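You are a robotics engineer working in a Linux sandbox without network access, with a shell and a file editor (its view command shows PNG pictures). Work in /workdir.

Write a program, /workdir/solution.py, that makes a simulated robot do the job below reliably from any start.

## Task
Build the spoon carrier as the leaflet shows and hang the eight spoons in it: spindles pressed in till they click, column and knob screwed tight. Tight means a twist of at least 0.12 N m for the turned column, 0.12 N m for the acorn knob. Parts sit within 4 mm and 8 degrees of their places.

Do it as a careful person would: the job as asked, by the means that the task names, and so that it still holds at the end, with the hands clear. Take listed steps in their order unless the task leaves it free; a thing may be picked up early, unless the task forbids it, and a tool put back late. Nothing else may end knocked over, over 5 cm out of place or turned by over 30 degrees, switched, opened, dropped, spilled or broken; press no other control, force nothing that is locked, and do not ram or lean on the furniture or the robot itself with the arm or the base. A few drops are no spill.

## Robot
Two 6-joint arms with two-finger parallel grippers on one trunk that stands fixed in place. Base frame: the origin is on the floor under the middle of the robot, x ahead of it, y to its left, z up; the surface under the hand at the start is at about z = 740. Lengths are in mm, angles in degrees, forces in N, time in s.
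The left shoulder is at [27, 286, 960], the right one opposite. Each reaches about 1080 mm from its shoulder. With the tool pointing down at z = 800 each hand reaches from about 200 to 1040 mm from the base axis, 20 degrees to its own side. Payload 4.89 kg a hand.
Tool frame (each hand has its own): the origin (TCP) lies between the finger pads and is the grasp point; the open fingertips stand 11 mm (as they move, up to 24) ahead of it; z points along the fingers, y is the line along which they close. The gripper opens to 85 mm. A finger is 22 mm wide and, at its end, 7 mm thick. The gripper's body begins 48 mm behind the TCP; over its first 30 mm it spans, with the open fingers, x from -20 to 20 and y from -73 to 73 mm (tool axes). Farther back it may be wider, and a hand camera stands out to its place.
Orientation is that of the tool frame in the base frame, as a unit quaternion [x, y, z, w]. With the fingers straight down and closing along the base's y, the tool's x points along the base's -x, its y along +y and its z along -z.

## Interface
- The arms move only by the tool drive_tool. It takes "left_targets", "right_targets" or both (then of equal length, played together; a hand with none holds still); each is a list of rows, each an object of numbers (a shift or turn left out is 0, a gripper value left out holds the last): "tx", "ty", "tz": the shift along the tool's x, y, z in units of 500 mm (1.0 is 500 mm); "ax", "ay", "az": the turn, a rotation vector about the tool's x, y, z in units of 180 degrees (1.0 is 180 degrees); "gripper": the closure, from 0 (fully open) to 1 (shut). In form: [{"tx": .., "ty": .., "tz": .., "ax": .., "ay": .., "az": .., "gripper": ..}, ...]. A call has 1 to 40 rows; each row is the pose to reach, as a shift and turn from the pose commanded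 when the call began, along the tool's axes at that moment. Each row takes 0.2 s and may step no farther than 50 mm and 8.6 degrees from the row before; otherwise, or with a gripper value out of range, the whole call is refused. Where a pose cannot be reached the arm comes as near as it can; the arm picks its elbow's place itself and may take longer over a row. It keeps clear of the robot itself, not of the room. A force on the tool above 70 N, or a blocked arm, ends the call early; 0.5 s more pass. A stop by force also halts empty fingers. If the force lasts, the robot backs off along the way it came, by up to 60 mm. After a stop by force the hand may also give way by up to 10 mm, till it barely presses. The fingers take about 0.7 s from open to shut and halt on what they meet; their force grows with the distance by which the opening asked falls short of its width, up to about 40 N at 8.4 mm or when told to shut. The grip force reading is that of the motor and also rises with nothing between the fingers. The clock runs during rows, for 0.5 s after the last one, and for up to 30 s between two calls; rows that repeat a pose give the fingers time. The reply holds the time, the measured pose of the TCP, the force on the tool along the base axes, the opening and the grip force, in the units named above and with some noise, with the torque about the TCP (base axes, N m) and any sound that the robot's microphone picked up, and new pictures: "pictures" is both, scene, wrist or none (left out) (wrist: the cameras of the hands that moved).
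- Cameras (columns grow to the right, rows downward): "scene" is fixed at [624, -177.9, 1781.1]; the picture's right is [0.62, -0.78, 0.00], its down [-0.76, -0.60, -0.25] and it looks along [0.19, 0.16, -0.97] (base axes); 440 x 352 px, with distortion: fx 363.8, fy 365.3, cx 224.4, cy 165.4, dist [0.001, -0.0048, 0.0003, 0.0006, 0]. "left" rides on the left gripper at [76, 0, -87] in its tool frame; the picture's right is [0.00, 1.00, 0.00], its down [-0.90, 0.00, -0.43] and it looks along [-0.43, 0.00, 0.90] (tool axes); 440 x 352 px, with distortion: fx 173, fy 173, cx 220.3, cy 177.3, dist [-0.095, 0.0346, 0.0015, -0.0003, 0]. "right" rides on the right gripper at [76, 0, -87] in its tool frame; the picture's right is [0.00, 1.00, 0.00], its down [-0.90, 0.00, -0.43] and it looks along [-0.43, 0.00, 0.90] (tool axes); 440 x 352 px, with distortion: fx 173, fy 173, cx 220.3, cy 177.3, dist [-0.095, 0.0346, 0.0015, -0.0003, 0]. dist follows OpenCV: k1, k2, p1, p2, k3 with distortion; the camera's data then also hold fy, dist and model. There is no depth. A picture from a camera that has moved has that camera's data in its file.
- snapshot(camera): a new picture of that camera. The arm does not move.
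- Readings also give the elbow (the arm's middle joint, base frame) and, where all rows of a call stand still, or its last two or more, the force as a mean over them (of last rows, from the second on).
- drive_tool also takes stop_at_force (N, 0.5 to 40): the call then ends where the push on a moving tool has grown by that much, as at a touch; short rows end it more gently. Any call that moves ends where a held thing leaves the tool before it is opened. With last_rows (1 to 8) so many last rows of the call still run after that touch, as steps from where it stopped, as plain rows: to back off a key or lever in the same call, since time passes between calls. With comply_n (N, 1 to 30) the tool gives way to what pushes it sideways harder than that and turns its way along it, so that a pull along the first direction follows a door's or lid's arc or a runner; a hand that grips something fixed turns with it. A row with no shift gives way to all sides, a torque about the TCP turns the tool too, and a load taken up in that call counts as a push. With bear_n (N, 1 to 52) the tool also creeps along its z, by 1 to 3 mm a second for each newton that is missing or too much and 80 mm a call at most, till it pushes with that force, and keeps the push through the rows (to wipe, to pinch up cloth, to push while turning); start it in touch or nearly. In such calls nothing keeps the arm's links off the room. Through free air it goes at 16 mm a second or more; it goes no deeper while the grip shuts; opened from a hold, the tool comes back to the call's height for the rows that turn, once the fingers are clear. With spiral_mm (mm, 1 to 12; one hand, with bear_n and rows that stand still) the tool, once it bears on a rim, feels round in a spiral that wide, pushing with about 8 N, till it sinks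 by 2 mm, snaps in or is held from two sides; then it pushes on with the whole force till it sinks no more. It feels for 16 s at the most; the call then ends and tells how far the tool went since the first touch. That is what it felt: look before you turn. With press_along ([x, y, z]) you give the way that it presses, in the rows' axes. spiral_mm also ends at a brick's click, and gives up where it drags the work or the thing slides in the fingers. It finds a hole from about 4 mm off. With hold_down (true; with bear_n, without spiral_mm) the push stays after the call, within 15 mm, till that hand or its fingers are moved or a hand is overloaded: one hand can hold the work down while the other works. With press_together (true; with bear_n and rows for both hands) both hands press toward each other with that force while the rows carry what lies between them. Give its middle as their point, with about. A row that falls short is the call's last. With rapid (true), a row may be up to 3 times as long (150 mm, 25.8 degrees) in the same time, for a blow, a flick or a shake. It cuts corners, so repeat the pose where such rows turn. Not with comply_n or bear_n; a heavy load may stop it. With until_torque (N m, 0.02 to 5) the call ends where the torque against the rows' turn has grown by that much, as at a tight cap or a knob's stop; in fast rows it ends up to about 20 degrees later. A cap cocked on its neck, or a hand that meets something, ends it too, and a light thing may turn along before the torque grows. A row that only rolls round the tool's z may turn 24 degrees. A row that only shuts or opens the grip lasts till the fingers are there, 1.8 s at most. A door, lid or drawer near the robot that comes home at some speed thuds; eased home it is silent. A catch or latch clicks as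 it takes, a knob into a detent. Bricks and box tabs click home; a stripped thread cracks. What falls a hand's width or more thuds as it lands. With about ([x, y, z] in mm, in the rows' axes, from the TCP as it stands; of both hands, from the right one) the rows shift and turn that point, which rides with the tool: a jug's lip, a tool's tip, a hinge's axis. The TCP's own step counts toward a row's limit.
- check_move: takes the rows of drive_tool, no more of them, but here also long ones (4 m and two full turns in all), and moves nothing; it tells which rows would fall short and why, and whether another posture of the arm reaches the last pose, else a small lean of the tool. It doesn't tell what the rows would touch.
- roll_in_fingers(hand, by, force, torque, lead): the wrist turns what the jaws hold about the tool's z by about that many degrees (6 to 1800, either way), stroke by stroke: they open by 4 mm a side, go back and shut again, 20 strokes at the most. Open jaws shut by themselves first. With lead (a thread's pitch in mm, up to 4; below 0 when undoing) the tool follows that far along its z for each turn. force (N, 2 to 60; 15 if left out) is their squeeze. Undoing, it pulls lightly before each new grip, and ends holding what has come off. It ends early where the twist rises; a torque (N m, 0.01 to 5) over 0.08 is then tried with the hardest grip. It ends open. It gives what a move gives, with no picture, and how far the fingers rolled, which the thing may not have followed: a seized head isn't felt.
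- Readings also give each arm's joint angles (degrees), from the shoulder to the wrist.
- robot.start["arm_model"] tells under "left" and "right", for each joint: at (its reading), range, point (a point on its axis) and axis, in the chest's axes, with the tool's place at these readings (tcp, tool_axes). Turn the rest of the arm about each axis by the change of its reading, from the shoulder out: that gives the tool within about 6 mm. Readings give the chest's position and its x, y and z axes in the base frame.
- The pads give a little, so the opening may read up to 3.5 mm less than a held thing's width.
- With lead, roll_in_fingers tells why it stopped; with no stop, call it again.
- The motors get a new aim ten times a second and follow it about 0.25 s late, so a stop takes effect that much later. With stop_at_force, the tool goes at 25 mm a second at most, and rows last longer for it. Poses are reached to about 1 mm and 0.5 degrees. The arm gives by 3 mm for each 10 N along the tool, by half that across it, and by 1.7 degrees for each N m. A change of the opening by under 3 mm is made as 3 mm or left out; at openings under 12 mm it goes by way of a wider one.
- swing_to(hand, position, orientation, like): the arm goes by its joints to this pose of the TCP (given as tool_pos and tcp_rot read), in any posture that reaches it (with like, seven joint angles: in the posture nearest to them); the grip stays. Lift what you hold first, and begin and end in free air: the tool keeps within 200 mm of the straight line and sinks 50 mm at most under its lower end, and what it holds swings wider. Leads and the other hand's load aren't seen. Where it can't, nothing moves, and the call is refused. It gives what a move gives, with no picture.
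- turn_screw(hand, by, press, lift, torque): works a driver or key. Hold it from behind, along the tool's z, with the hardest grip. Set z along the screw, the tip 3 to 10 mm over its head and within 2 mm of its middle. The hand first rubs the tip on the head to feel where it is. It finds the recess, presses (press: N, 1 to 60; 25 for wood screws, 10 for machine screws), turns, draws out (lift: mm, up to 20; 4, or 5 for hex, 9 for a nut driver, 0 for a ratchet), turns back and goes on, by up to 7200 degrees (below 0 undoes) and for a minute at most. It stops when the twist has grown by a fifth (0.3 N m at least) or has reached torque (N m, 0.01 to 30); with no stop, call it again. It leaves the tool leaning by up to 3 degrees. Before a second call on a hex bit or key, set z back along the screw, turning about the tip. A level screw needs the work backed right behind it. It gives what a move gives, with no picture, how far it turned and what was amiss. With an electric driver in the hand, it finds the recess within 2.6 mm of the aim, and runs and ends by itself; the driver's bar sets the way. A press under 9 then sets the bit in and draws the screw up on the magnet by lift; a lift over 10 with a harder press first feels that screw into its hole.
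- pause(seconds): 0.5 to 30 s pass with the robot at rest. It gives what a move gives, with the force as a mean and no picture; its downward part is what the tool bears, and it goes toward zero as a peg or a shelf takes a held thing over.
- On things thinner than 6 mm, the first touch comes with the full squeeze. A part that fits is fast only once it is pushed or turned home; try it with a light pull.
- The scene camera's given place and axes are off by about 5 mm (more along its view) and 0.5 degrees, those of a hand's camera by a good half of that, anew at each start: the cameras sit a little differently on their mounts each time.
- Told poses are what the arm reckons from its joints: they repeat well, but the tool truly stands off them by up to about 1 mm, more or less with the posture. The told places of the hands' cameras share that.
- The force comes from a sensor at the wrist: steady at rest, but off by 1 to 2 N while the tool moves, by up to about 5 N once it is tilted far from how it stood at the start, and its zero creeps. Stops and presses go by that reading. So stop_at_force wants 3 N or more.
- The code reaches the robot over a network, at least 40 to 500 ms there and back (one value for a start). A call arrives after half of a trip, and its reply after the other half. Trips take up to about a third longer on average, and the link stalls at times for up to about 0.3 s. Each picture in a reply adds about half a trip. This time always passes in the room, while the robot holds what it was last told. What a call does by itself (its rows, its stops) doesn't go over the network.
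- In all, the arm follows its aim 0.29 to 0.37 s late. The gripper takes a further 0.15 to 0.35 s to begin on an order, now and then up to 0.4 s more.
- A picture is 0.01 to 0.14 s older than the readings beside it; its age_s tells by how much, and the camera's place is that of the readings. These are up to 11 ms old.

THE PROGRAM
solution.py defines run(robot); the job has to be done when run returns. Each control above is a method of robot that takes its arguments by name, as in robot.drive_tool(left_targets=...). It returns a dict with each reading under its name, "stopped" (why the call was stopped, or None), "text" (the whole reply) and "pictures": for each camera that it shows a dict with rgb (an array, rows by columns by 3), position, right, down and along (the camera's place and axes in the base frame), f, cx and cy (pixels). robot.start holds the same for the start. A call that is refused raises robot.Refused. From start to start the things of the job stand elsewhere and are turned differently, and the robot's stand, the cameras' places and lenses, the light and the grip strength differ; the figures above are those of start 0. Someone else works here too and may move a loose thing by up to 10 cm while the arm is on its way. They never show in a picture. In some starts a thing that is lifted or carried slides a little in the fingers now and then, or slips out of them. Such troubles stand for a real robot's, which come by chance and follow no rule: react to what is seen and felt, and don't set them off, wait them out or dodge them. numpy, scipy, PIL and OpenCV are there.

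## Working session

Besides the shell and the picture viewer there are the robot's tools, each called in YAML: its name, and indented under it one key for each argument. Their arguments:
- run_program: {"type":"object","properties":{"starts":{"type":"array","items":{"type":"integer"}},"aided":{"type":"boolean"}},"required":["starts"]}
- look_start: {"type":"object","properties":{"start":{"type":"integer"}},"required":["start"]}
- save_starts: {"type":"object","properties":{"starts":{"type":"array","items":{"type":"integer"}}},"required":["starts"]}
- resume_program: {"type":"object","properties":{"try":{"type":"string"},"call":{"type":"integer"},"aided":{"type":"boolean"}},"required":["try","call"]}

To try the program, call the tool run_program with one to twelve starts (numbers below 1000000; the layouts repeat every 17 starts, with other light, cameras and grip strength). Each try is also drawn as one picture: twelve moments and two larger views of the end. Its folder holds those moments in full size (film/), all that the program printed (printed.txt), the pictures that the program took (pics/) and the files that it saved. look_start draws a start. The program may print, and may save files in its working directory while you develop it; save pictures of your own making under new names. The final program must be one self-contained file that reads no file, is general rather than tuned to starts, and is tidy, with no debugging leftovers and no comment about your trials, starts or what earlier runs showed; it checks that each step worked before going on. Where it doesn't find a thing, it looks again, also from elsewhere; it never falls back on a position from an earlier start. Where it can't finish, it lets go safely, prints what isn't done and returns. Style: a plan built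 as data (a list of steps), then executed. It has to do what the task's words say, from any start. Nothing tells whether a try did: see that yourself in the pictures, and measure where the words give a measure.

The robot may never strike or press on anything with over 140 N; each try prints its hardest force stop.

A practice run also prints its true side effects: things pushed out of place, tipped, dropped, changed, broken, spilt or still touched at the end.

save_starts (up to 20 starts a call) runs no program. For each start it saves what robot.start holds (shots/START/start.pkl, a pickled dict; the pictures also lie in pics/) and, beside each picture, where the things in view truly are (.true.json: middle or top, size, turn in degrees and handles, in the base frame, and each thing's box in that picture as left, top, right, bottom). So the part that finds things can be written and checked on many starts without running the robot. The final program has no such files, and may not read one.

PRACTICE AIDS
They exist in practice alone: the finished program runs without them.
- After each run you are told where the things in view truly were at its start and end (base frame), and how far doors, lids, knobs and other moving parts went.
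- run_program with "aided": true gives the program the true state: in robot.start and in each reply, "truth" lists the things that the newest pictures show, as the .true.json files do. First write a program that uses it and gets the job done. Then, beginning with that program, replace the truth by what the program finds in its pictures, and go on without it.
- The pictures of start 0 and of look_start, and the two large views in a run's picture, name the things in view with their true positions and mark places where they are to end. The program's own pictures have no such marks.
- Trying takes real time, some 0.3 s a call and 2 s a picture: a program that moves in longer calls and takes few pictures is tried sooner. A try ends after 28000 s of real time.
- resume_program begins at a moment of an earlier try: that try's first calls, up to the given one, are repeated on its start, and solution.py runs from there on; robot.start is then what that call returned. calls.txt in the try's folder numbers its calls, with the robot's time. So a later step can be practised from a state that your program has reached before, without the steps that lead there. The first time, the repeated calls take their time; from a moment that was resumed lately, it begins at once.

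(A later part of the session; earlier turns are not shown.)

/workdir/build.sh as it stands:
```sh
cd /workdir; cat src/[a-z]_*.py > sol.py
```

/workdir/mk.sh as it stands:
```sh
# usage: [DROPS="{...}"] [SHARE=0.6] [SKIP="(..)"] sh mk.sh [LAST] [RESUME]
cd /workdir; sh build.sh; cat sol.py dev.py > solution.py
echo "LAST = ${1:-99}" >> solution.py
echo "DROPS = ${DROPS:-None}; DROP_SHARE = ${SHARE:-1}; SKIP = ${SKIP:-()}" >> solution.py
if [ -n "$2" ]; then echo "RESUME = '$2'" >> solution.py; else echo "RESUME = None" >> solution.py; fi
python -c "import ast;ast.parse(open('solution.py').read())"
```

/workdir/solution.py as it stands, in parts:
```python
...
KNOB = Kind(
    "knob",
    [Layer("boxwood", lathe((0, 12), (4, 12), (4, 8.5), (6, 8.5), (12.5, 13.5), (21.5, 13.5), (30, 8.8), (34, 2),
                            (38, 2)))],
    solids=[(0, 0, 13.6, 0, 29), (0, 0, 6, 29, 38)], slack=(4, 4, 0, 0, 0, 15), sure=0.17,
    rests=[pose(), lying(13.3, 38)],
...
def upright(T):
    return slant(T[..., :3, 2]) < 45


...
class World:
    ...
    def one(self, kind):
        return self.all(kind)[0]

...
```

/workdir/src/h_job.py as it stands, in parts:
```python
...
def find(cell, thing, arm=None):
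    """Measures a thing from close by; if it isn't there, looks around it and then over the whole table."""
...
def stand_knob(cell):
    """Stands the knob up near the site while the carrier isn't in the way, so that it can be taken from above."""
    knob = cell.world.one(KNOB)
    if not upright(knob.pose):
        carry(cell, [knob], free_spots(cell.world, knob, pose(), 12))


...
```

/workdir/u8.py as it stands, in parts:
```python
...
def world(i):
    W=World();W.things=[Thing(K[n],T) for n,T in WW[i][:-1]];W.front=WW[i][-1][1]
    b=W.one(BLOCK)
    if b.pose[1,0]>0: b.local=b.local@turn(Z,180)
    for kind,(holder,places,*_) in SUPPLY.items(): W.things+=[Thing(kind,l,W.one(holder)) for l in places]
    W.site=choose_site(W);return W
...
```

```bash
cd /workdir && cat src/d_parts.py src/e_fit.py
```

```text
# ---------------------------------------------------------------- the things

@dataclass
class Layer:
    """What is seen of one material: the outline of convex pieces, or small spots."""
    material: str
    pieces: list = field(default_factory=list)
    spots: np.ndarray = None
    weight: float = 1.0


@dataclass
class Grasp:
    """The tool's pose in a part's frame, the width gripped and the opening to come with.

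    Only a firm grasp will do for setting the part into the carrier.
    """
    pose: np.ndarray
    width: float
    opening: float
    cost: float = 0
    firm: bool = True


@dataclass(eq=False)
class Kind:
    """A sort of thing.

    solids: upright blocks (half length, half width, radius around them, bottom, top) that contain it.
    slack: how far a fit may shift and turn it at rest; sure: the score from which it counts as seen.
    rests: its poses above a point of the table; period: the turn after which it looks the same (0: any).
    """
    name: str
    layers: list
    solids: list
    slack: tuple
    sure: float
    rests: list = field(default_factory=lambda: [pose()])
    period: float = 0
    grasps: list = field(default_factory=list)

    def __post_init__(self):
        self.material = self.layers[0].material
        self.pieces = [piece for layer in self.layers for piece in layer.pieces]
        points = np.concatenate(self.pieces)
        self.points = points[np.unique((points // 11).astype(int), axis=0, return_index=True)[1]]
        self.length = points[:, 2].max()
        self.middle = shift(Z, self.length / 2)
        self.size = norm(points - at(self.middle)).max()
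        self.slender = self.length > 2 * norm(points[:, :2]).max()
        self.turns = turn(Z, np.arange(0, 360, self.period or 15))


@dataclass(eq=False)
class Thing:
    """A thing where it was last known to be; one that stands in another moves with it."""
    kind: Kind
    local: np.ndarray
    holder: object = None
    lost: bool = False
    seen_by: set = field(default_factory=set)

    @property
    def pose(self):
        return self.local if self.holder is None else self.holder.pose @ self.local

    @property
    def middle(self):
        return at(self.pose @ self.kind.middle)

    @property
    def root(self):
        return self.holder.root if isinstance(self.holder, Thing) else self

    def put(self, T, holder=None, lost=False):
        self.local, self.holder, self.lost = T if holder is None else inverse(holder.pose) @ T, holder, lost


@dataclass(eq=False)
class Seat:
    """A place for a part in a holder, or on the table if there is none.

    The part comes in from rise above it, can first touch at depth above it, and is in within play of it.
    """
    holder: Thing
    local: np.ndarray
    rise: float = 40
    depth: float = 8
    play: float = 20

    @property
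    def pose(self):
        return self.local if self.holder is None else self.holder.pose @ self.local

    @property
    def in_carrier(self):
        return self.holder is not None and self.holder.root.kind is FOOT


def distance(things, points, far):
    """From each point to the nearest of the things, up to far."""
    flat = points.reshape(-1, 3)
    out, far = np.full(len(flat), np.inf), np.broadcast_to(far, points.shape[:-1]).ravel()
    low = flat[:, 2] - far
    for thing in things:
        T = thing.pose
        near = np.flatnonzero(low < apply(T, thing.kind.points)[:, 2].max() + 10)
        near = near[norm(flat[near] - thing.middle) < thing.kind.size + far[near]]
        if not len(near):
            continue
        local = (flat[near] - at(T)) @ T[:3, :3]
        for length, width, radius, bottom, top in thing.kind.solids:
            beside = (norm((np.abs(local[:, :2]) - (length, width)).clip(0)) - radius).clip(0)
            over = np.maximum(bottom - local[:, 2], local[:, 2] - top).clip(0)
            out[near] = np.minimum(out[near], np.hypot(beside, over))
    return np.minimum(out, far).reshape(points.shape[:-1])


def lathe(*profile, squash=1.0):
    """The convex pieces of a turned body from its (height, radius) pairs."""
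    count = 4 * int(max(4, max(r for _, r in profile) / 6))
    return [np.concatenate([ring(r, s, count) for s, r in np.linspace(a, b, 2 + int(abs(b[0] - a[0]) / 12))])
            * [squash, 1, 1] for a, b in zip(profile, profile[1:])]


def slab(xs, ys, zs):
    """A box as one convex piece, with points along its edges."""
    limits = (xs, ys, zs)
    return [np.concatenate([corners(*[np.linspace(*r, 2 + int((r[1] - r[0]) / 10)) if i == k else r
                                      for i, r in enumerate(limits)]) for k in range(3)])]


def moved(pieces, *poses):
    return [apply(T, piece) for T in poses for piece in pieces]


def circles(radii, height, start):
    return np.concatenate([ring(r, height, 8, start) for r in radii])


def lying(height, length):
    """The rest of a thing on its side, with its -x up."""
    return shift(Z, height) @ turn(Y, 90) @ shift(Z, -length / 2)


def grasp(tilt, height, width, ahead, aside=0, room=16, **more):
    """The part's axis, at height, passes through (aside, 0, ahead) of a tool that leans from it by tilt."""
    return Grasp(shift(Z, height) @ turn(Y, tilt) @ DOWN @ pose((-aside, 0, -ahead)), width, width + room, **more)


def side_grasp(tilt, height, width, depth, aside=0, **more):
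    """A grasp of a lying part whose fingers reach only depth below its axis."""
    sine, cosine = np.sin(np.radians(abs(tilt))), np.cos(np.radians(tilt))
    ahead = fingertip(width) - (depth - (11 - aside) * abs(cosine)) / sine
    return grasp(tilt, height, width, ahead, aside * np.sign(tilt * cosine), **more)


def side_grasps(height, width, depth, cost, firm=False):
    return [side_grasp(t * sign, height, width, depth, room=8 + 0.65 * depth, cost=cost + abs(t - 55) / 30, firm=firm)
            for sign in (-1, 1) for t in (35, 46, 58, 72, 88, 108, 128, 145)
            if depth > 11 * abs(np.cos(np.radians(t))) + 1]


def askew(holds, height, angle):
    """The same grasps of a lying part, turned either way about the vertical."""
    turns = shift(Z, height) @ turn(X, [-angle, angle]) @ shift(Z, -height)
    return [replace(hold, pose=T @ hold.pose, cost=hold.cost + 8) for hold in holds for T in turns]


def hub_grasps(*tilts):
    return [grasp(t, 12 + abs(t) / 33, 30, 23.7, -np.clip(t / 2, -9, 9), cost=abs(t - tilts[0]) / 15) for t in tilts]


FOOT = Kind(
    "foot",
    [Layer("walnut", lathe((7.5, 58.6), (12.5, 58.6)) + lathe((12.5, 20), (36, 20))),
     Layer("paper", lathe((36, 4), (52, 4)), weight=0.5)],
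    solids=[(0, 0, 62, 0, 14), (0, 0, 20, 0, 36), (0, 0, 4, 0, 52)], slack=(4, 4, 0, 0, 0, 0), sure=0.27,
    grasps=[grasp(t, 29, 40, 12, -4 * np.sign(t), room=20, cost=abs(t) / 30) for t in (0, 15, 28, 40, -15, -28)])

COLUMN = Kind(
    "column",
    [Layer("walnut", lathe((0, 15), (9, 15), (15, 11), (22, 12.5), (31, 13.3), (40, 12.8), (52, 10.5), (62, 9.5),
                           (66, 11), (68, 10), (76, 15), (79, 15), (79, 7), (141, 7), (141, 5.2), (162, 5.2))),
     Layer("paper", lathe((162, 4), (177, 4)), weight=0.2)],
    solids=[(0, 0, 15, 0, 79), (0, 0, 7, 79, 141), (0, 0, 5, 141, 177)], slack=(12, 4, 5, 0, 5, 4), sure=0.22,
    rests=[lying(15, 177), lying(28, 177)],
    grasps=[hold for height, width, cost in ((34, 27, 0), (102, 14, 1), (152, 10.5, 6), (170, 9, 8), (6, 30, 6))
            for depth in (12.5, 7.5)
            for hold in side_grasps(height, width, depth, cost + 0.5 * (12.5 - depth), firm=height == 34)])

SLOTTED = Kind(
    "slotted wheel",
    [Layer("walnut", lathe((0, 82.5), (10, 82.5)) + lathe((10, 15), (22, 15))),
     Layer("brass", spots=circles((60, 68, 76), 10.5, 22.5))],
    solids=[(0, 0, 83, 0, 10), (0, 0, 15, 0, 22)], slack=(4, 4, 0, 0, 0, 7), sure=0.33, period=45,
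    grasps=hub_grasps(33, 27, 42, 0))

SMALL = Kind(
    "small wheel",
    [Layer("walnut", lathe((0, 52), (10, 52)) + lathe((10, 15), (22, 15))),
     Layer("brass", spots=circles((28, 44), 10.5, 0))],
    solids=[(0, 0, 52, 0, 10), (0, 0, 15, 0, 22)], slack=(4, 4, 0, 0, 0, 7), sure=0.33, period=45,
    grasps=hub_grasps(0, 14, 28, -14))

SPINDLE = Kind(
    "spindle",
    [Layer("boxwood", lathe((0, 4.5), (10, 4.5), (10, 6.5), (14, 5.5), (24, 7), (38, 4.5), (44, 6.5), (48, 4.5),
                            (52, 6.2), (58, 6.2), (61, 5), (61, 3.1), (66, 3.1), (69, 1.5)))],
    solids=[(0, 0, 6.5, 0, 61), (0, 0, 3, 61, 69)], slack=(4, 3, 0, 0, 0, 7), sure=0.17, rests=[lying(7, 69)],
    grasps=[grasp(t, 52, 12.5, 12.5, room=10, cost=abs(t) / 20) for t in (0, -10, 10, -20, 20, -30)]
    + [side_grasp(t * sign, 50, 12.5, 5.5, aside, room=12, cost=4 + abs(t - 70) / 30)
       for t, aside in ((42, 7), (56, 6), (72, 3), (88, 0), (112, 5)) for sign in (-1, 1)])

KNOB = Kind(
    "knob",
    [Layer("boxwood", lathe((0, 12), (4, 12), (4, 8.5), (6, 8.5), (12.5, 13.5), (21.5, 13.5), (30, 8.8), (34, 2),
                            (38, 2)))],
    solids=[(0, 0, 13.6, 0, 29), (0, 0, 6, 29, 38)], slack=(4, 4, 0, 0, 0, 15), sure=0.17,
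    rests=[pose(), lying(13.3, 38)],
    grasps=[grasp(t, 17, 27, 15, cost=abs(t) / 15) for t in (0, 15, -15)]
    + side_grasps(17, 27, 11.5, 0) + side_grasps(17, 27, 7, 3) + askew(side_grasps(17, 27, 8, 3), 17, 20))

BOWL = slab((-2.5, 2.5), (-10.5, 10.5), (85, 91)) + moved(
    lathe((91, 7), (96, 12.5), (103, 15), (109, 15.5), (116, 14.6), (123, 11.5), (128, 6.5), (130, 2), squash=0.26),
    shift(X, -2))

PAINT = corners([0], [0], [28, 42, 56])

SPOON = Kind(
    "spoon",
    [Layer("boxwood", lathe((0, 3), (4, 6), (85, 6), squash=0.42) + BOWL)],
    solids=[(0, 3.5, 2.5, 0, 85), (0, 11.5, 4, 85, 130)], slack=(5, 3, 0, 0, 0, 4), sure=0.2,
    rests=[lying(4, 130), lying(4, 130) @ turn(Z, 180)], period=360,
    grasps=[grasp(t, 108, 31, 12, 2, room=13, cost=abs(t + 5) / 20) for t in (-5, 6, -14, -22, -30, -38)]
    + [side_grasp(t * sign, 109, 31, 3.2, aside, room=13, cost=4 + abs(t - 90) / 15)
       for t, aside in ((45, 8), (62, 7), (78, 4), (90, 0)) for sign in (-1, 1)])

BLOCK = Kind(
    "spindle block", [Layer("pine", slab((-120, 120), (-41.5, 41.5), (0, 15.5)))],
    solids=[(120, 42, 0, 0, 16), (80, 0, 4, 0, 28)], slack=(4, 4, 0, 0, 0, 3), sure=0.22, period=180)

RACK = Kind(
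    "spoon rack", [Layer("cherry", slab((-48.4, 48.4), (-120.2, 120.2), (0, 109)))],
    solids=[(49, 121, 0, 0, 109)], slack=(4, 4, 0, 0, 0, 3), sure=0.17, period=180)

LEAFLET = Kind(
    "leaflet",
    [Layer("paper", slab((0, 3), (-210, 210), (0, 40)), weight=0.3),
     Layer("paper", slab((0, 3), (-210, 210), (0, 300)))],
    solids=[(4, 212, 0, 0, 310)], slack=(5, 35, 0, 0, 0, 2), sure=0.2, rests=[turn(Y, 30)], period=180)

DISCS = (FOOT, SLOTTED, SMALL)
EIGHTHS = np.arange(8) * 45.0

# For each part: its holder in the carrier, its seats there, and their rise, depth and play.
ASSEMBLY = {
    COLUMN: (FOOT, [shift(Z, 41)], 32, 11, 4),
    SLOTTED: (FOOT, [shift(Z, 114.5)], 120, 98, 14),
    SPINDLE: (SLOTTED, pose(ring(41.5, 0, 8, 22.5)), 86, 10, 4.5),
    SMALL: (SLOTTED, [shift(Z, 61)], 60, 37, 4),
    KNOB: (FOOT, [shift(Z, 207)], 28, 6, 3),
    SPOON: (SLOTTED, turn(Z, EIGHTHS) @ pose((-70.5, 0, -76)), 106, 86, 15),
}

# The same for the parts that come standing in a holder; a spoon's hollow faces its -x.
SUPPLY = {
    SPINDLE: (BLOCK, pose(corners([-15, 23, 61, 99], [-21, 21], [7])), 82, 9, 4),
    SPOON: (RACK, pose(corners([-28, 28], [-84, -28, 28, 84], [24])), 108, 85, 15),
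}


# ---------------------------------------------------------------- finding and measuring

def in_sight(view, points, others):
    """Which of the points none of the other things hides."""
    rays = points[:, None] + unit(view.eye - points)[:, None] * np.arange(4, 130, 5)[:, None]
    return distance(others, rays, 1).min(1) > 0


def fit(layers, start, views, spread, about, others=()):
    """Moves a model till its outlines and studs lie on the pictures; returns its pose and a score.

    spread holds the uncertainty of the three shifts and three turns in the frame about.
    """
    spread = np.array(spread, float)
    free = spread > 0
    mean, cover = np.zeros(free.sum()), np.eye(free.sum())

    def poses(guesses):
        full = np.zeros((len(guesses), 6))
        full[:, free] = guesses * spread[free]
        return about @ pose(full[:, :3]) @ spin(full[:, 3:]) @ inverse(about) @ start

    for sigma, reach in ((2.2, 2.4), (1.2, 1.5), (0.7, 1.1)):
        now, probes = poses(mean[None])[0], []
        for view, layer in itertools.product(views, layers):
            if layer.pieces:
                points, offsets, normals = view.outline(moved(layer.pieces, now))
            else:
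                points, offsets, normals = apply(now, layer.spots), np.zeros((len(layer.spots), 2)), None
            if not len(points):
                continue
            seen = (lookup(view.open, (view.project(points) + offsets)[None])[0] > 0.9) & in_sight(view, points, others)
            if seen.sum() >= 4:
                probes.append((view, blur(view.maps[layer.material], sigma if layer.pieces else sigma - 0.6),
                               apply(inverse(now), points[seen]), offsets[seen],
                               None if normals is None else normals[seen] * reach, layer.weight * seen.mean()))
        if not probes:
            return start, 0.0
        evidence = sum(probe[-1] for probe in probes)

        def score(guesses):
            total, candidates = 0, poses(guesses)
            for view, image, points, offsets, across, weight in probes:
                uv = view.project(apply(candidates, points)) + offsets
                value = lookup(image, uv) if across is None else lookup(image, uv - across) - lookup(image, uv + across)
                total = total + weight * value.mean(1)
            return total / evidence

        for _ in range(6):
            guesses = RANDOM.multivariate_normal(mean, cover, 50 * len(mean))
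            best = guesses[np.argsort(0.004 * dot(guesses, guesses) - score(guesses))[:6 * len(mean)]]
            cover = 0.3 * cover + 0.7 * (best - mean).T @ (best - mean) / len(best)
            mean = best.mean(0)
        cover = 2 * cover + 0.002 * np.eye(len(mean))
    return poses(mean[None])[0], float(score(mean[None])[0]) * min(1, evidence / (0.4 * min(len(views), 4)))


def upright(T):
    return slant(T[..., :3, 2]) < 45


def fit_level(kind, start, views, others):
    """Fits a thing that rests on a level surface."""
    level = pose(at(start @ kind.middle)) @ turn(Z, bearing(start[:3, 1]) - 90)
    return fit(kind.layers, start, views, kind.slack, level, others)


def fit_freely(kind, start, views, others):
    """Fits a thing that may lie or lean in any way."""
    spread = (3, 3, 7, 5, 5, 20 * bool(kind.period)) if kind.slender else (8, 8, 12, 8, 8, 7 * bool(kind.period))
    return fit(kind.layers, start, views, spread, start @ kind.middle, others)


def level_map(views, masks, material, raster):
    """How much each point of a raster looks like a material, over all views that show it."""
    total = weight = 0
    for view, mask in zip(views, masks):
        uv = view.project(raster)
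        share = lookup(mask, uv) * unit(view.eye - raster)[..., 2] ** 6
        total, weight = total + share * lookup(view.maps[material], uv), weight + share
    return (total / (weight + 0.02)).astype(np.float32)


def unhidden(views, things):
    pieces = [piece for thing in things for piece in moved(thing.kind.pieces, thing.pose)]
    return [view.open * (1 - cv2.dilate(view.silhouette(pieces), np.ones((5, 5)))) for view in views]


def template(pieces, half, cell, rim):
    """Weights that compare a body, seen from above, with a rim around it."""
    inside = np.zeros((2 * half + 1,) * 2, np.uint8)
    for piece in pieces:
        hull = cv2.convexHull(((piece[:, 1::-1] / cell + half) * 16).round().astype(np.int32))
        cv2.fillConvexPoly(inside, hull, 1, shift=4)
    depth, away = (cv2.distanceTransform(mask, cv2.DIST_L2, 3) * cell for mask in (inside, 1 - inside))
    band, border = (depth > 0) & (depth < 4 * rim), (away > 0) & (away < rim)
    return (band / band.sum() - border / border.sum()).astype(np.float32)


def search(kind, views, others, area, rests=None, family=()):
    """The likeliest pose of a thing that rests within an area of the table, and its score."""
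    cell, rim = (2.0, 7) if kind.material == "boxwood" else (3.0, 9)
    distinct = ({"walnut", "boxwood"}, {"walnut", "pine"})
    masks = unhidden(views, [thing for thing in others if {kind.material, thing.kind.material} not in distinct])
    guesses = []
    for rest in rests or kind.rests:
        pieces = moved(kind.layers[0].pieces, rest)
        half = int((norm(np.concatenate(pieces)[:, :2]).max() + rim) / cell) + 2
        level = 0 if kind is LEAFLET else pieces[0][:, 2].max() if upright(rest) else at(rest)[2]
        raster = plane(np.add(area, np.multiply([-1, 1, -1, 1], half * cell)), TABLE + level, cell)
        image = level_map(views, masks, kind.material, raster)
        period = kind.period if upright(rest) else 360
        yaws = np.zeros(1) if period < 90 else np.arange(-period / 2, period / 2, max(3, 200 / half))
        scores = np.array([cv2.matchTemplate(image, template(moved(pieces, turn(Z, yaw)), half, cell, rim),
                                             cv2.TM_CCORR) for yaw in yaws])
        nudges = turn(Z, [-15, 0, 15]) if period == 45 else shift(X, [-20, 0, 20]) if kind is COLUMN else [pose()]
        for _ in range(4):
            k, i, j = np.unravel_index(scores.argmax(), scores.shape)
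            place = pose(raster[i + half, j + half] - level * Z) @ turn(Z, yaws[k])
            guesses += [(scores[k, i, j], place @ nudge @ rest) for nudge in nudges]
            alike = np.abs(wrap(yaws - yaws[k], max(period, 90))) < 40
            scores[alike, max(i - 10, 0):i + 11, max(j - 10, 0):j + 11] = -1
    best = max(score for score, _ in guesses)
    fits = [fit_level(kind, T, views, [*others, *family]) + (score,)
            for score, T in guesses if score >= min(best, 0.6 * best)]
    return max(fits, key=lambda f: f[1] + f[2] / 2)[:2]


def rods(kind, views, others, area):
    """Guesses for a slender thing in any pose: straight runs in space that show its material in all views."""
    cell = 3.0 if area[3] - area[2] < 400 else 5.0
    space = np.array([plane(area, TABLE + height, cell) for height in np.arange(3, 210, cell)])
    masks = unhidden(views, [thing for thing in others if thing.kind.material in (kind.material, "paper")])
    total, weight = 0, 0.7
    for view, mask in zip(views, masks):
        width = int(45 * view.picture["f"] / (view.eye[2] - TABLE)) | 1
        narrow = cv2.morphologyEx(blur(view.maps[kind.material].clip(0), 1), cv2.MORPH_TOPHAT, np.ones((width, width)))
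        uv = view.project(space)
        total, weight = total + lookup(narrow * mask, uv), weight + lookup(mask, uv)
    volume = total / weight
    middles = space.reshape(-1, 3)[np.argsort(volume, None)[-2400::4]]
    heading, lean = grid(np.arange(0, 360, 7.5), np.arange(0, 91, 10))
    frames = turn(Z, heading) @ turn(Y, lean)
    along = np.linspace(-0.45, 0.45, 9)[:, None] * kind.length * frames[:, None, :3, 2]
    cells = ((middles[:, None, None] + along - space[0, 0, 0]) / cell)[..., [2, 0, 1]]
    scores = map_coordinates(volume, np.moveaxis(cells, -1, 0), order=0).mean(-1)
    guesses = []
    for _ in range(3):
        i, k = np.unravel_index(scores.argmax(), scores.shape)
        rolls = (0, 60, 120) if kind.period else (0,)
        guesses += [pose(middles[i]) @ frames[k] @ turn(Y, end) @ turn(Z, roll) @ inverse(kind.middle)
                    for end in (0, 180) for roll in rolls]
        scores[norm(middles - middles[i]) < kind.length / 6] = -1
    return guesses


def facing(T, views, others):
    """Turns a spoon's pose over unless its painted side shows where that pose puts it."""
    vote = 0
    for view in views:
        spots = apply(T, PAINT)
        paint = lookup(view.maps["paint"], view.project(apply(T, PAINT + np.linspace(-4, 4, 5)[:, None, None] * Z)))
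        seen = in_sight(view, spots, others) * lookup(view.open, view.project(spots)[None])[0]
        vote += (seen * (paint.max(0) - 0.12) * (unit(spots - view.eye) @ T[:3, 0])).sum()
    return T if vote >= 0 else T @ turn(Z, 180)


def front_edge(views, things):
    """A frame on the table's front edge, its x pointing onto the table."""
    cell = 4.0
    raster = plane((500, 760, -500, 500), TABLE, cell)
    step = np.diff(blur(level_map(views, unhidden(views, things), "table", raster), 1.5), axis=0)
    xs, slopes = grid(np.arange(540, 720, 2.0), np.linspace(-0.2, 0.2, 41))
    rows = (xs[:, None] + slopes[:, None] * raster[0, :, 1] - raster[0, 0, 0]) / cell - 0.5
    best = lookup(step, np.stack(np.broadcast_arrays(np.arange(step.shape[1]), rows), -1)).sum(1).argmax()
    return pose((xs[best], 0, TABLE)) @ turn(Z, -np.degrees(np.arctan(slopes[best])))
```

```bash
cd /workdir && cat src/f_plan.py src/g_arm.py
```

```text
# ---------------------------------------------------------------- planning

BACK_OFF = 45.0
REGRASP = 3.0


class World:
    """What is known of the table: its things, its front edge and where the carrier is to stand."""

    def __init__(self):
        self.things, self.front, self.site = [], None, None

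    def all(self, kind):
        return [thing for thing in self.things if thing.kind is kind]

    def one(self, kind):
        return self.all(kind)[0]

    def mounted(self, kind):
        return [thing for thing in self.all(kind) if thing.holder is self.one(ASSEMBLY[kind][0])]

    def carrier(self):
        """The part by which the carrier is best seen from above."""
        return self.one(SLOTTED if self.mounted(SLOTTED) else FOOT)

    def update(self, thing, T):
        """Takes over a measured pose; the foot follows the wheel that stands over it."""
        if thing.holder is not None:
            thing.holder.put(pose((at(T) - at(thing.pose)) * (1, 1, 0)) @ thing.holder.pose)
        if upright(T) and upright(thing.pose):
            period = thing.kind.period or 1
            T = T @ turn(Z, period * round(bearing((inverse(T) @ thing.pose)[:3, 0]) / period))
        thing.put(T, thing.holder)

    def seats(self, table, kind):
        """The empty seats for a kind of part, out of ASSEMBLY or SUPPLY."""
        holder, places, *lengths = table[kind]
        taken = [at(part.local) for part in self.all(kind) if part.holder is self.one(holder)]
        return [Seat(self.one(holder), local, *lengths) for local in places
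                if all(norm(place - at(local)) > 12 for place in taken)]

    def without(self, *things):
        return [thing for thing in self.things if thing not in things]

    def inland(self, points):
        """How far each point lies behind the table's front edge."""
        return (points - at(self.front)) @ self.front[:3, 0]

    def room(self, tools, links, gap, but=(), load=None, far=30.0):
        """For each tool pose: the room between arm and things, and that over the table."""
        spheres = hand_spheres(gap)
        if load is not None:
            points = apply(load.local, load.kind.points)
            spheres, but = np.r_[spheres, np.c_[points, np.full(len(points), 2)]], (*but, load)
        centres = np.concatenate([apply(tools, spheres[:, :3]), links], -2)
        radii = np.r_[spheres[:, 3], np.full(links.shape[-2], LINK_RADIUS)]
        room = distance(self.without(*but), centres, radii + far) - radii
        return room.min(-1), (centres[..., 2] - radii).min(-1) - TABLE

    def price(self, hand, tools, gap, but=(), load=None, wanted=10.0):
        """The cost of each series of tool poses; endless where one is out of reach or touches something."""
        stand = posture(hand, tools)
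        cost = np.full(len(tools), np.inf)
        able = stand.possible.all(1) & (np.ptp(stand.roll, axis=1) < 90)
        if able.any():
            room, height = (a.min(1) for a in self.room(tools[able], stand.links[able], gap, but, load, wanted))
            ease = stand.strain[able].max(1) + np.abs(stand.roll[able, 0]) / 300
            cost[able] = np.where((room > 0.8) & (height > 0.3), ease + 5 * (1 - room / wanted) ** 2, np.inf)
        return cost

    def route(self, hand, start, goal, gap, load=None):
        """Rows of tool poses that lead from start to goal through free air, with a load always over the table."""
        ends = np.array([start, goal])
        stand = posture(hand, ends)
        if not stand.possible[1]:
            raise Trouble("a pose is out of reach")
        at_ends = np.minimum(*self.room(ends, stand.links, gap, load=load))
        for margin, count in ((24, 0), (24, 160), (14, 240), (6, 500)):
            ways = [detour(hand, start, goal) for _ in range(count)] or [ends]
            for way in sorted(ways, key=lambda way: travelled(way).sum()):
                if not posture(hand, way[1:]).possible.all():
                    continue
                if load is not None and self.inland(at(way)).min() < min(*self.inland(at(ends)), 3 * margin):
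                    continue
                legs = [between(hand, a, b, 7, 2.4) for a, b in zip(way, way[1:])]
                poses = np.concatenate([[start], *legs])
                gone = np.r_[0, travelled(poses).cumsum()]
                stand = posture(hand, poses)
                if not stand.possible[gone > 20].all() or np.abs(np.diff(stand.roll)).max() > 30:
                    continue
                room = np.minimum(*self.room(poses, stand.links, gap, load=load))
                need = np.minimum(at_ends[0] + 0.15 * gone, at_ends[1] + 0.15 * (gone[-1] - gone))
                if (room > np.minimum(need - 1.5, margin)).all():
                    return thin(poses, room, np.cumsum([len(leg) for leg in legs]))
        raise Trouble("no free way was found")


def travelled(poses):
    """The length of each step between poses, a degree counting as 2 mm."""
    steps = inverse(poses[:-1]) @ poses[1:]
    return np.hypot(norm(at(steps)), 2 * norm(rotation_vector(steps)))


def detour(hand, start, goal):
    """A random way over one or two waypoints that lie higher or nearer to the robot."""
    shares = RANDOM.uniform(0, 1, 1) if RANDOM.random() < 0.3 else (RANDOM.uniform(-0.3, 0.4, 2) + (0, 0.9)).clip(0, 1)
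    turned = np.sort(np.where(RANDOM.random(len(shares)) < 0.6, shares, RANDOM.random(len(shares))))
    points, top = between(hand, start, goal, shares=turned), RANDOM.uniform(880, 1130)
    for point, share in zip(points, shares):
        place = at(start) + share * (at(goal) - at(start))
        home = unit((shoulder(hand) - place) * (1, 1, 0))
        pull, stray, lean = RANDOM.random(3) < (0.4, 0.3, 0.3)
        place += pull * RANDOM.uniform(0, 160) * home + stray * RANDOM.normal(0, 70, 3)
        place[2] = max(place[2], top + RANDOM.normal(0, 20))
        point[:] = pose(place, (turn(np.cross(Z, home), lean * RANDOM.uniform(0, 30)) @ point)[:3, :3])
    return np.array([start, *points, goal])


def thin(poses, room, stops):
    """Picks rows out of a fine path: shorter ones where there is little room, and a rest at each corner."""
    steps = inverse(poses[:-1]) @ poses[1:]
    shares = np.maximum(norm(at(steps)) / 43, norm(rotation_vector(steps)) / 7.6) / np.clip(room[1:] / 28, 0.35, 1)
    rows, filled = [], 0
    for i, share in enumerate(shares):
        if filled + share > 1 and filled:
            rows, filled = rows + [poses[i]], 0
        filled += share
        if i + 1 in stops:
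            rows, filled = rows + [poses[i + 1]] * 2, 0
    return np.array(rows)


@dataclass
class Move:
    """One part brought to one seat: take and give are its turns about its own axis at the two ends."""
    hand: str
    part: Thing
    grasp: Grasp
    take: np.ndarray
    seat: Seat
    give: np.ndarray


def seat_of(part):
    """The place that a part is in now, as a seat."""
    in_hole = part.kind in SUPPLY and abs(part.pose[2, 2]) > 0.5
    return Seat(part.holder, part.local, *SUPPLY[part.kind][2:] if in_hole else ())


def handling(world, kind, seats, but, grasps=None, hands=HANDS):
    """Costs and best turns, by hand, grasp and seat, of taking a part from a seat or setting it there."""
    grasps = grasps or kind.grasps
    parts = (np.array([seat.pose for seat in seats])[:, None] @ kind.turns).reshape(-1, 1, 4, 4)
    rises = np.repeat([seat.rise for seat in seats], len(kind.turns))
    exacting = np.repeat([seat.in_carrier for seat in seats], len(kind.turns))
    costs = np.full((len(hands), len(grasps), len(parts)), np.inf)
    for (i, hand), (j, hold) in itertools.product(enumerate(hands), enumerate(grasps)):
        tools = parts @ hold.pose
        able = np.flatnonzero((slant(-tools[:, 0, :3, 2]) < 95) & (np.abs(tools[:, 0, 2, 1]) < 0.6)
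                              & (hold.firm | ~exacting))
        for gap in (hold.opening, hold.width):
            if len(able):
                poses = (tools[able] @ shift(Z, np.linspace(0, -BACK_OFF, 4)) if gap == hold.opening
                         else shift(Z, np.outer(rises[able], (0, 0.3, 0.65, 1))) @ tools[able])
                cost = world.price(hand, poses, gap, but)
                costs[i, j, able] = cost if gap == hold.opening else np.maximum(cost, costs[i, j, able])
                able = able[np.isfinite(cost)]
        costs[i, j] += hold.cost / 2
    costs = costs.reshape(len(hands), len(grasps), len(seats), len(kind.turns))
    return costs.min(-1), costs.argmin(-1)


def free_spots(world, part, rest, count=30):
    """Seats on the bare table, near the carrier, for a part that rests in a given way."""
    x, y, yaw = grid(np.arange(670, 900, 25), np.arange(-500, 501, 25), [0] if upright(rest) else EIGHTHS)
    places = pose(np.stack([x, y, np.full(len(x), TABLE)], -1)) @ turn(Z, yaw) @ rest
    points = apply(places, part.kind.points)
    room = distance(world.without(part), points, 80).min(1)
    room = np.minimum(room, norm((points - world.site)[..., :2]).min(1) - 105)
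    free = (room > 22) & (world.inland(points).min(1) > 40)
    cost = (50 - room).clip(0) / 10 + norm(at(places) - world.site) / 150 + RANDOM.uniform(0, 2, len(room))
    return [Seat(None, places[i]) for i in np.argsort(cost) if free[i]][:count]


def resting_places(world, part):
    """Seats where a part can wait: empty ones in the holder that it came in, and spots of the table."""
    seats = world.seats(SUPPLY, part.kind) if part.kind in SUPPLY else []
    if part.kind is SPOON:
        seats += [replace(seat, local=seat.local @ turn(Z, 180)) for seat in seats]
    return seats + [seat for rest in part.kind.rests for seat in free_spots(world, part, rest)]


def plan_move(world, parts, seats, hand_in_use):
    """The next move that brings one of the parts to one of the seats, by way of resting places if need be."""
    kind, hands = parts[0].kind, list(HANDS)
    if not seats:
        raise Trouble(f"there is no free place for the {kind.name}")
    takes, take_turns = (np.concatenate(a, -1) for a in zip(*[handling(world, kind, [seat_of(p)], [p]) for p in parts]))
    takes += np.not_equal(hands, hand_in_use)[:, None, None]
    gives, give_turns = handling(world, kind, seats, parts if len(parts) == 1 else ())
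    costs = takes[..., None] + gives[..., None, :]
    pairs = costs.min((0, 1))

    def remoteness(pair):
        hand = hands[costs[:, :, pair[0], pair[1]].min(1).argmin()]
        return norm(at(seats[pair[1]].pose) - shoulder(hand))

    matched = [pair for pair in zip(*linear_sum_assignment(pairs.clip(0, 30) ** 2)) if pairs[pair] < np.inf]
    p, s = max(matched, key=remoteness) if matched else (takes.min((0, 1)).argmin(), 0)
    direct = costs[..., p, s]
    rests = resting_places(world, parts[p]) if direct.min() > 12 else []
    if rests:
        waits, wait_turns = handling(world, kind, rests, [parts[p]])
        finish = gives.min(-1, keepdims=True)
        for _ in range(3):
            onward = (waits + finish).min((0, 1)) + REGRASP
            finish = np.minimum(finish, (waits + onward).min(-1, keepdims=True))
        indirect = takes[..., p, None] + waits + onward
        if indirect.min() < direct.min():
            h, g, r = np.unravel_index(indirect.argmin(), indirect.shape)
            return Move(hands[h], parts[p], kind.grasps[g], kind.turns[take_turns[h, g, p]],
                        rests[r], kind.turns[wait_turns[h, g, r]])
    if not matched:
        raise Trouble(f"no way was found to take the {kind.name} to its place")
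    h, g = np.unravel_index(direct.argmin(), direct.shape)
    return Move(hands[h], parts[p], kind.grasps[g], kind.turns[take_turns[h, g, p]],
                seats[s], kind.turns[give_turns[h, g, s]])


def in_the_way(world, places):
    """For each loose part: whether it lies too near to a carrier at each of the places."""
    needed = {COLUMN: 80, SLOTTED: 72, SMALL: 78, KNOB: 112}
    outlines = {part: apply(part.pose, part.kind.points) for part in world.things if part.kind in needed}
    return {part: norm((points - places[..., None, :])[..., :2]).min(-1) < needed[part.kind]
            for part, points in outlines.items()}


def choose_site(world):
    """A place for the carrier that both hands reach, clear of the holders and of as many parts as can be."""
    foot = world.one(FOOT)
    places = np.r_[[at(foot.pose)], corners(np.arange(660, 830, 8), np.arange(-240, 241, 8), [TABLE])]
    reach = np.max([norm((places - shoulder(hand))[:, :2]) for hand in HANDS], 0)
    cost = ((reach - 770).clip(0) / 32) ** 2 + 1.0 * (np.arange(len(places)) > 0)
    cost += ((88 - world.inland(places)).clip(0) / 8) ** 2
    for kind, wanted in ((RACK, 165), (BLOCK, 150), (LEAFLET, 220)):
        cost += ((wanted - distance(world.all(kind), places + 5 * Z, wanted)) / 25) ** 2
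    return places[(cost + 1.5 * sum(in_the_way(world, places).values())).argmin()]


def viewpoint(world, hand, now, thing, earlier=(), load=None):
    """A tool pose from which the hand's camera sees a thing well, and from another side than before."""
    target = thing.middle
    near = 150 + 0.55 * min(thing.kind.size, 130)
    around, lean, heading, far = grid(EIGHTHS, (6, 18, 30, 42), EIGHTHS, (near, near + 45, near + 100))
    rays = pose(target) @ turn(Z, around) @ turn(Y, lean) @ turn(Z, heading - around) @ DOWN @ shift(Z, -far)
    tools = rays @ turn(Y, 9) @ pose(-CAMERA)
    cost = world.price(hand, tools[:, None], 85 if load is None else 30, load=load, wanted=28)
    cost += lean / 20 + (far - near) / 60
    sight = target + (at(rays) - target)[:, None] * np.linspace(0.05, 0.7, 14)[:, None]
    others = [other for other in world.without(load) if other.root is not thing.root]
    cost += 5 * (1 - distance(others, sight, 25).min(1) / 25)
    for view in earlier:
        cost += 0.2 * (30 - np.degrees(np.arccos((rays[:, :3, 2] @ unit(target - view.eye)).clip(-1, 1)))).clip(0)
    cost += norm(at(tools) - at(now)) / 400 + norm(rotation_vector(inverse(now) @ tools)) / 100
    if not np.isfinite(cost.min()):
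        raise Trouble(f"the {hand} hand can't get a look at the {thing.kind.name}")
    return tools[cost.argmin()]


# ---------------------------------------------------------------- moving

YIELD = 0.35  # How far the arm gives for each newton.


class Arm:
    """One arm with its gripper and camera."""

    def __init__(self, robot, name, world):
        self.robot, self.name, self.world = robot, name, world
        self.reply, self.sounds = robot.start, ""
        self.trim, self.table_colour = np.zeros(6), None
        self.home = pose((430, 520 * HANDS[name], 1060)) @ DOWN

    def reading(self, name):
        return np.array(self.reply[f"{self.name}_{name}"], float)

    @property
    def pose(self):
        return pose(self.reading("tool_pos"), Rotation.from_quat(self.reading("tcp_rot")).as_matrix())

    @property
    def gap(self):
        return float(self.reading("finger_gap"))

    @property
    def held(self):
        return next((thing for thing in self.world.things if thing.holder is self), None)

    @property
    def clicked(self):
        return "snap" in self.sounds or "click" in self.sounds

    def call(self, control, **arguments):
        """Runs a control and returns why it was stopped, if it was."""
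        part = self.held
        try:
            self.reply = getattr(self.robot, control)(**arguments)
        except self.robot.Refused as refusal:
            raise Trouble(f"{control} was refused: {refusal}") from None
        self.sounds += str(self.reply.get("heard") or "")
        if part is not None and (self.gap < 3 or "left the tool" in (self.reply["stopped"] or "")):
            part.put(shift(Z, TABLE - apply(part.pose, part.kind.points)[:, 2].min()) @ part.pose, lost=True)
            raise Trouble(f"the {part.kind.name} slipped out of the fingers")
        return self.reply["stopped"]

    def drive(self, poses, gap=None, **options):
        for first in range(0, len(poses), 21):
            steps = inverse(self.pose) @ np.array(poses[first:first + 21])
            rows = [dict(zip(("tx", "ty", "tz", "ax", "ay", "az"), map(float, row)))
                    for row in np.c_[at(steps) / 500, rotation_vector(steps) / 180]]
            if gap is not None:
                rows = [dict(row, gripper=1 - gap / 85) for row in rows]
            stopped = self.call("drive_tool", **{f"{self.name}_targets": rows}, **options)
            if stopped:
                return stopped

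    def arrive(self, poses, gap=None):
        stopped = self.drive(poses, gap)
        if not stopped and norm(at(self.pose) - at(poses[-1])) > 3:
            stopped = self.drive(between(self.name, self.pose, poses[-1], 20, 6))
        if norm(at(self.pose) - at(poses[-1])) > 6:
            raise Trouble(f"the {self.name} arm didn't arrive: {stopped}")

    def line(self, goal, stride=25):
        self.arrive([*between(self.name, self.pose, goal, stride, 6), goal])

    def travel(self, goal, gap=None):
        self.arrive(self.world.route(self.name, self.pose, goal, self.gap if gap is None else gap, self.held), gap)

    def feel(self, poses, force):
        """Follows poses until something is touched; tells whether that happened."""
        return bool(self.drive(poses, stop_at_force=force))

    def lower(self, way, force=4):
        """Goes straight down till something is touched, by that way at the most."""
        return self.feel(shift(Z, -np.r_[np.arange(0, way, 3), way, way]) @ self.pose, force)

    def bear(self, force, rows, **options):
        """Pushes down with a force and eases off again."""
        if not self.drive([self.pose] * rows, bear_n=force, press_along=(-self.pose[2, :3]).tolist(), **options):
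            self.drive([shift(Z, YIELD * force) @ self.pose] * 2)

    def grip(self, gap):
        self.drive([self.pose], gap)

    def back_off(self):
        self.line(self.pose @ shift(Z, -BACK_OFF), 16)

    def look(self):
        picture = self.robot.snapshot(camera=self.name)["pictures"][self.name]
        return View(picture, self.pose, self.gap, self.trim, self.table_colour)


class Cell:
    """Both arms and what they know; one arm works while the other waits at its home."""

    def __init__(self, robot):
        self.world = World()
        self.arms = {name: Arm(robot, name, self.world) for name in HANDS}
        self.arm = self.arms["left"]

    def use(self, hand):
        for arm in self.arms.values():
            if arm.name != hand and norm(at(arm.pose) - at(arm.home)) > 20:
                arm.travel(arm.home)
        self.arm = self.arms.get(hand, self.arm)
        return self.arm

    def use_nearest(self, thing):
        if self.arm.held is not None:
            return self.arm
        return self.use(min(HANDS, key=lambda h: norm(thing.middle - shoulder(h)) - 60 * (h == self.arm.name)))
```

```bash
cd /workdir && cat dev.py
```

```text
# ================================================================ DEVELOPMENT WRAPPER
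import pickle, time, traceback, os, contextlib, io
np.set_printoptions(precision=1, suppress=True, linewidth=200)
LOGF = None
STATE = dict(n=0, truth=None, clock=0)
TRUE_NAME = {"foot": "round foot", "column": "turned column", "knob": "acorn knob", "slotted wheel": "slotted wheel",
             "small wheel": "small wheel", "spindle": "turned spindle", "spoon": "boxwood spoon"}
KINDS = {k.name: k for k in (LEAFLET, RACK, BLOCK, SLOTTED, SMALL, FOOT, COLUMN, KNOB, SPINDLE, SPOON)}


def log(*a):
    LOGF.write(" ".join(str(x) for x in a) + "\n"); LOGF.flush()


class Proxy:
    def __init__(s, robot):
        s.r, s.start, s.Refused = robot, robot.start, robot.Refused

    def __getattr__(s, name):
        def f(**k):
            STATE["n"] += 1
            try:
                rep = getattr(s.r, name)(**k)
            except s.r.Refused as e:
                log(" ", STATE["n"], name, "REFUSED", e); raise
            h = k.get("hand") or k.get("camera") or ("left" if "left_targets" in k else "right")
            if rep.get("truth") is not None: STATE["truth"] = rep["truth"]
            opt = {a: b for a, b in k.items() if "targets" not in a and a not in ("hand", "camera")}
            rows = k.get(h + "_targets")
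            if name != "snapshot":
                q = Rotation.from_quat(rep[h + "_tcp_rot"]).as_matrix()
                log(" ", STATE["n"], f"{rep['clock']:.0f}s", h[0], name[:5], len(rows) if rows else "", opt or "", np.array(rep[h + "_tool_pos"]),
                    f"lean{slant(-q[:, 2]):.0f}", "F", np.array(rep[h + "_wrist_force"]), f"Tz{rep[h + '_ft_torque'][2]:.2f}", "gap", rep[h + "_finger_gap"],
                    *(["STOP", rep["stopped"]] if rep["stopped"] else []), *(["HEARD", rep["heard"]] if rep.get("heard") else []),
                    *(["rolled", rep.get("fingers rolled")] if name == "roll_in_fingers" else []))
                STATE["clock"] = rep["clock"]
                extra = [l for l in rep["text"].split("\n") if l.split(":")[0] not in rep and "joints allow" not in l and l != rep["stopped"] and not l.startswith("stopped")]
                extra += [f"{a}={b}" for a, b in rep.items() if not a.startswith(("left_", "right_", "chest")) and a not in ("text", "pictures", "clock", "stopped", "truth", "heard", "fingers rolled", "strokes") and "joints allow" not in a and not a.startswith("stopped in")]
                if extra: log("     TEXT", extra)
            return rep
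        return f


def dump_world(world):
    ix = lambda h: None if h is None else world.things.index(h) if isinstance(h, Thing) else h.name
    return dict(things=[(t.kind.name, t.local.copy(), ix(t.holder), t.lost, False, t.pose.copy()) for t in world.things],
                front=world.front, site=world.site)


def error(thing):
    tr = STATE["truth"]
    if not tr: return ""
    tr = tr["things"] if isinstance(tr, dict) else tr
    if thing.kind in (BLOCK, RACK):
        kids = [t for t in CELL.world.things if t.holder is thing]
        return "kid " + error(kids[0]) if kids else ""
    c = [t for t in tr if t["name"] == TRUE_NAME.get(thing.kind.name)]
    if not c: return "(no truth)"
    t = min(c, key=lambda t: norm(thing.middle - t["centre"]))
    out = f"err {thing.middle - t['centre']} tilt {slant(thing.pose[:3, 2]):.0f}/{t['tilt']}"
    if thing.kind is SPOON: out += f" yaw {bearing(thing.pose[:3, 0]):.0f},{bearing(thing.pose[:3, 2]):.0f}/{t['yaw']} xz {thing.pose[2, 0]:.1f}"
    if thing.kind.period == 45: out += f" dyaw {wrap(bearing(thing.pose[:3, 0]) - t['yaw'], 45):.1f}"
    return out


def instrument():
    g = globals()
    _look, _fit = Arm.look, fit
    scores = []

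    def look(arm):
        v = _look(arm)
        pickle.dump(dict(pic={k: x for k, x in v.picture.items() if k != "rgb"}, png=cv2.imencode(".png", v.picture["rgb"])[1], hand=arm.name, tool=v.tool, gap=arm.gap, trim=arm.trim,
                         colour=arm.table_colour, truth=STATE["truth"], world=dump_world(arm.world)), open(f"v{STATE['n']:04d}.pkl", "wb"))
        log(" ", STATE["n"], "look")
        return v
    Arm.look = look

    def fit2(*a, **k):
        r = _fit(*a, **k); scores.append(round(r[1], 2)); return r
    g["fit"] = fit2

    def traced(name, thing_of, show_scores=True):
        f = g[name]

        def w(*a, **k):
            th = thing_of(*a); before = th.pose.copy(); scores.clear()
            try:
                return f(*a, **k)
            finally:
                d = inverse(before) @ th.pose
                log(name.upper(), th.kind.name, scores if show_scores else max(scores or [0]), "moved", th.middle - at(before @ th.kind.middle),
                    f"{norm(rotation_vector(d)):.1f}deg", error(th))
        g[name] = w
    traced("confirm", lambda w, t, *a: t)
    traced("find", lambda c, t, *a: t, False)
    _locate = locate

    def locate2(w, th, *a):
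        r = _locate(w, th, *a); log("  locate", th.kind.name, at(r[1] @ th.kind.middle), f"tilt {slant(r[1][:3, 2]):.0f} {r[0]:.2f}", "seat" if r[2] else ""); return r
    g["locate"] = locate2
    _pick = pick

    def pick2(arm, m):
        log("PICK", m.part.kind.name, arm.name, "grasp", [x is m.grasp for x in m.part.kind.grasps].index(True), m.part.middle, "->", at(m.seat.pose), m.seat.holder and m.seat.holder.kind.name)
        return _pick(arm, m)
    g["pick"] = pick2
    _settle = settle

    def settle2(arm, tool, seat):
        r = _settle(arm, tool, seat); log("SETTLE", r, at(arm.pose) - at(tool)); return r
    g["settle"] = settle2
    _twist = twist

    def twist2(*a):
        r = _twist(*a); log("TWIST", r); return r
    g["twist"] = twist2
    _init = Trouble.__init__

    def init(s, *a):
        _init(s, *a); log("TROUBLE", *a, "<", " ".join(f.name for f in traceback.extract_stack()[-8:-1] if f.name not in ("w", "f")))
    Trouble.__init__ = init


def dropper(cell, seed):
    """practice only: opens the fingers at a random moment of chosen carries, to exercise the recovery"""
    rng = np.random.default_rng(seed)
    plan = {k: set(rng.choice(8 if k in ("spindle", "spoon") else 1, n, replace=False).tolist()) for k, n in DROPS.items()} if rng.random() < DROP_SHARE else {}
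    log("DROPPLAN", plan)
    g = globals(); _pick, _drive, _mount = pick, Arm.drive, mount
    count, fuse = {}, [None]

    def pick3(arm, m):
        k = m.part.kind.name; n = count.get(k, 0)
        fresh = m.part.holder is not None or m.part.kind not in SUPPLY
        count[k] = n + fresh
        fuse[0] = rng.uniform(3, 26) if fresh and n in plan.get(k, ()) else None
        return _pick(arm, m)

    def drive3(arm, poses, gap=None, **o):
        if fuse[0] is not None and arm.held is not None and gap is None and "bear_n" not in o:
            if len(poses) > fuse[0]:
                i = int(fuse[0]); fuse[0] = None
                if i: _drive(arm, poses[:i], None, **o)
                log("DEVDROP", arm.held.kind.name, arm.held.middle)
                rest = (list(poses[i:i + 3]) + [poses[min(i + 2, len(poses) - 1)]] * 5)[:5]
                part = arm.held; local = part.local; part.put(part.pose)
                _drive(arm, rest, arm.gap + 9)
                part.local, part.holder = local, arm
                return _drive(arm, [arm.pose], 0)
            fuse[0] -= len(poses)
        return _drive(arm, poses, gap, **o)

    def mount3(cell, kind, count=1):
        return _mount(cell, kind, count - (8 - len(cell.world.all(kind)) if kind in SUPPLY else 0))
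    g["pick"], Arm.drive = pick3, drive3
    for st in PLAN:
        if st.action is _mount: st.action = mount3


def run(robot):
    global LOGF, CELL
    LOGF = open("log.txt", "w")
    instrument()
    CELL = cell = Cell(Proxy(robot))
    first = 0
    if DROPS: dropper(cell, int(robot.start["left_tool_pos"][0] * 10 + robot.start["right_tool_pos"][0] * 1000))
    if RESUME:
        s = pickle.load(open(RESUME, "rb")); first = s["step"]; STATE["n"] = s["n"]
        w = cell.world; w.front, w.site = s["world"]["front"], s["world"]["site"]
        w.things = [Thing(KINDS[t[0]], t[1], None, t[3]) for t in s["world"]["things"]]
        for th, t in zip(w.things, s["world"]["things"]):
            th.holder = None if t[2] is None else cell.arms[t[2]] if isinstance(t[2], str) else w.things[t[2]]
        for h, (trim, col) in s["cams"].items(): cell.arms[h].trim, cell.arms[h].table_colour = trim, col
        cell.arm = cell.arms[s["arm"]]
    for index, step in enumerate(PLAN):
        if index < first or index in SKIP: continue
        if index > LAST: print("stopped before", step.name); return
        log("STEP", index, step.name, "call", STATE["n"], f"cpu {time.process_time():.0f}")
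        pickle.dump(dict(step=index, n=STATE["n"], world=dump_world(cell.world), arm=cell.arm.name,
                         cams={h: (a.trim, a.table_colour) for h, a in cell.arms.items()}), open(f"s{index:02d}.pkl", "wb"))
        try:
            with contextlib.redirect_stdout(io.StringIO()): ok = attempt(cell, step)
        except Exception:
            log(traceback.format_exc()); print("CRASH", traceback.format_exc()[-400:]); return
        strays = [t for t in cell.world.things if t.kind in SUPPLY and t.holder is None]
        if not ok and DROPS and strays and cell.arm.held is None:
            log("GIVEN UP ON", strays[0].kind.name); print("gave up a", strays[0].kind.name); cell.world.things.remove(strays[0]); continue
        if not ok:
            let_go(cell); print("NOT DONE", step.name); log("NOT DONE"); return
    log("DONE"); print("DONE", STATE["clock"])
```

```bash
cd /workdir && python - <<'E'
p='src/h_job.py'; s=open(p).read()
s=s.replace("""    knob = cell.world.one(KNOB)
    if not upright(knob.pose):""","""    knob = cell.world.one(KNOB)
    if upright(knob.pose):
        find(cell, knob)
    if not upright(knob.pose):""")
open(p,'w').write(s)
E
DROPS="{'spindle':1,'spoon':2}" SHARE=0.5 sh mk.sh; tail -3 solution.py
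```

```text
LAST = 99
DROPS = {'spindle':1,'spoon':2}; DROP_SHARE = 0.5; SKIP = ()
RESUME = None
```

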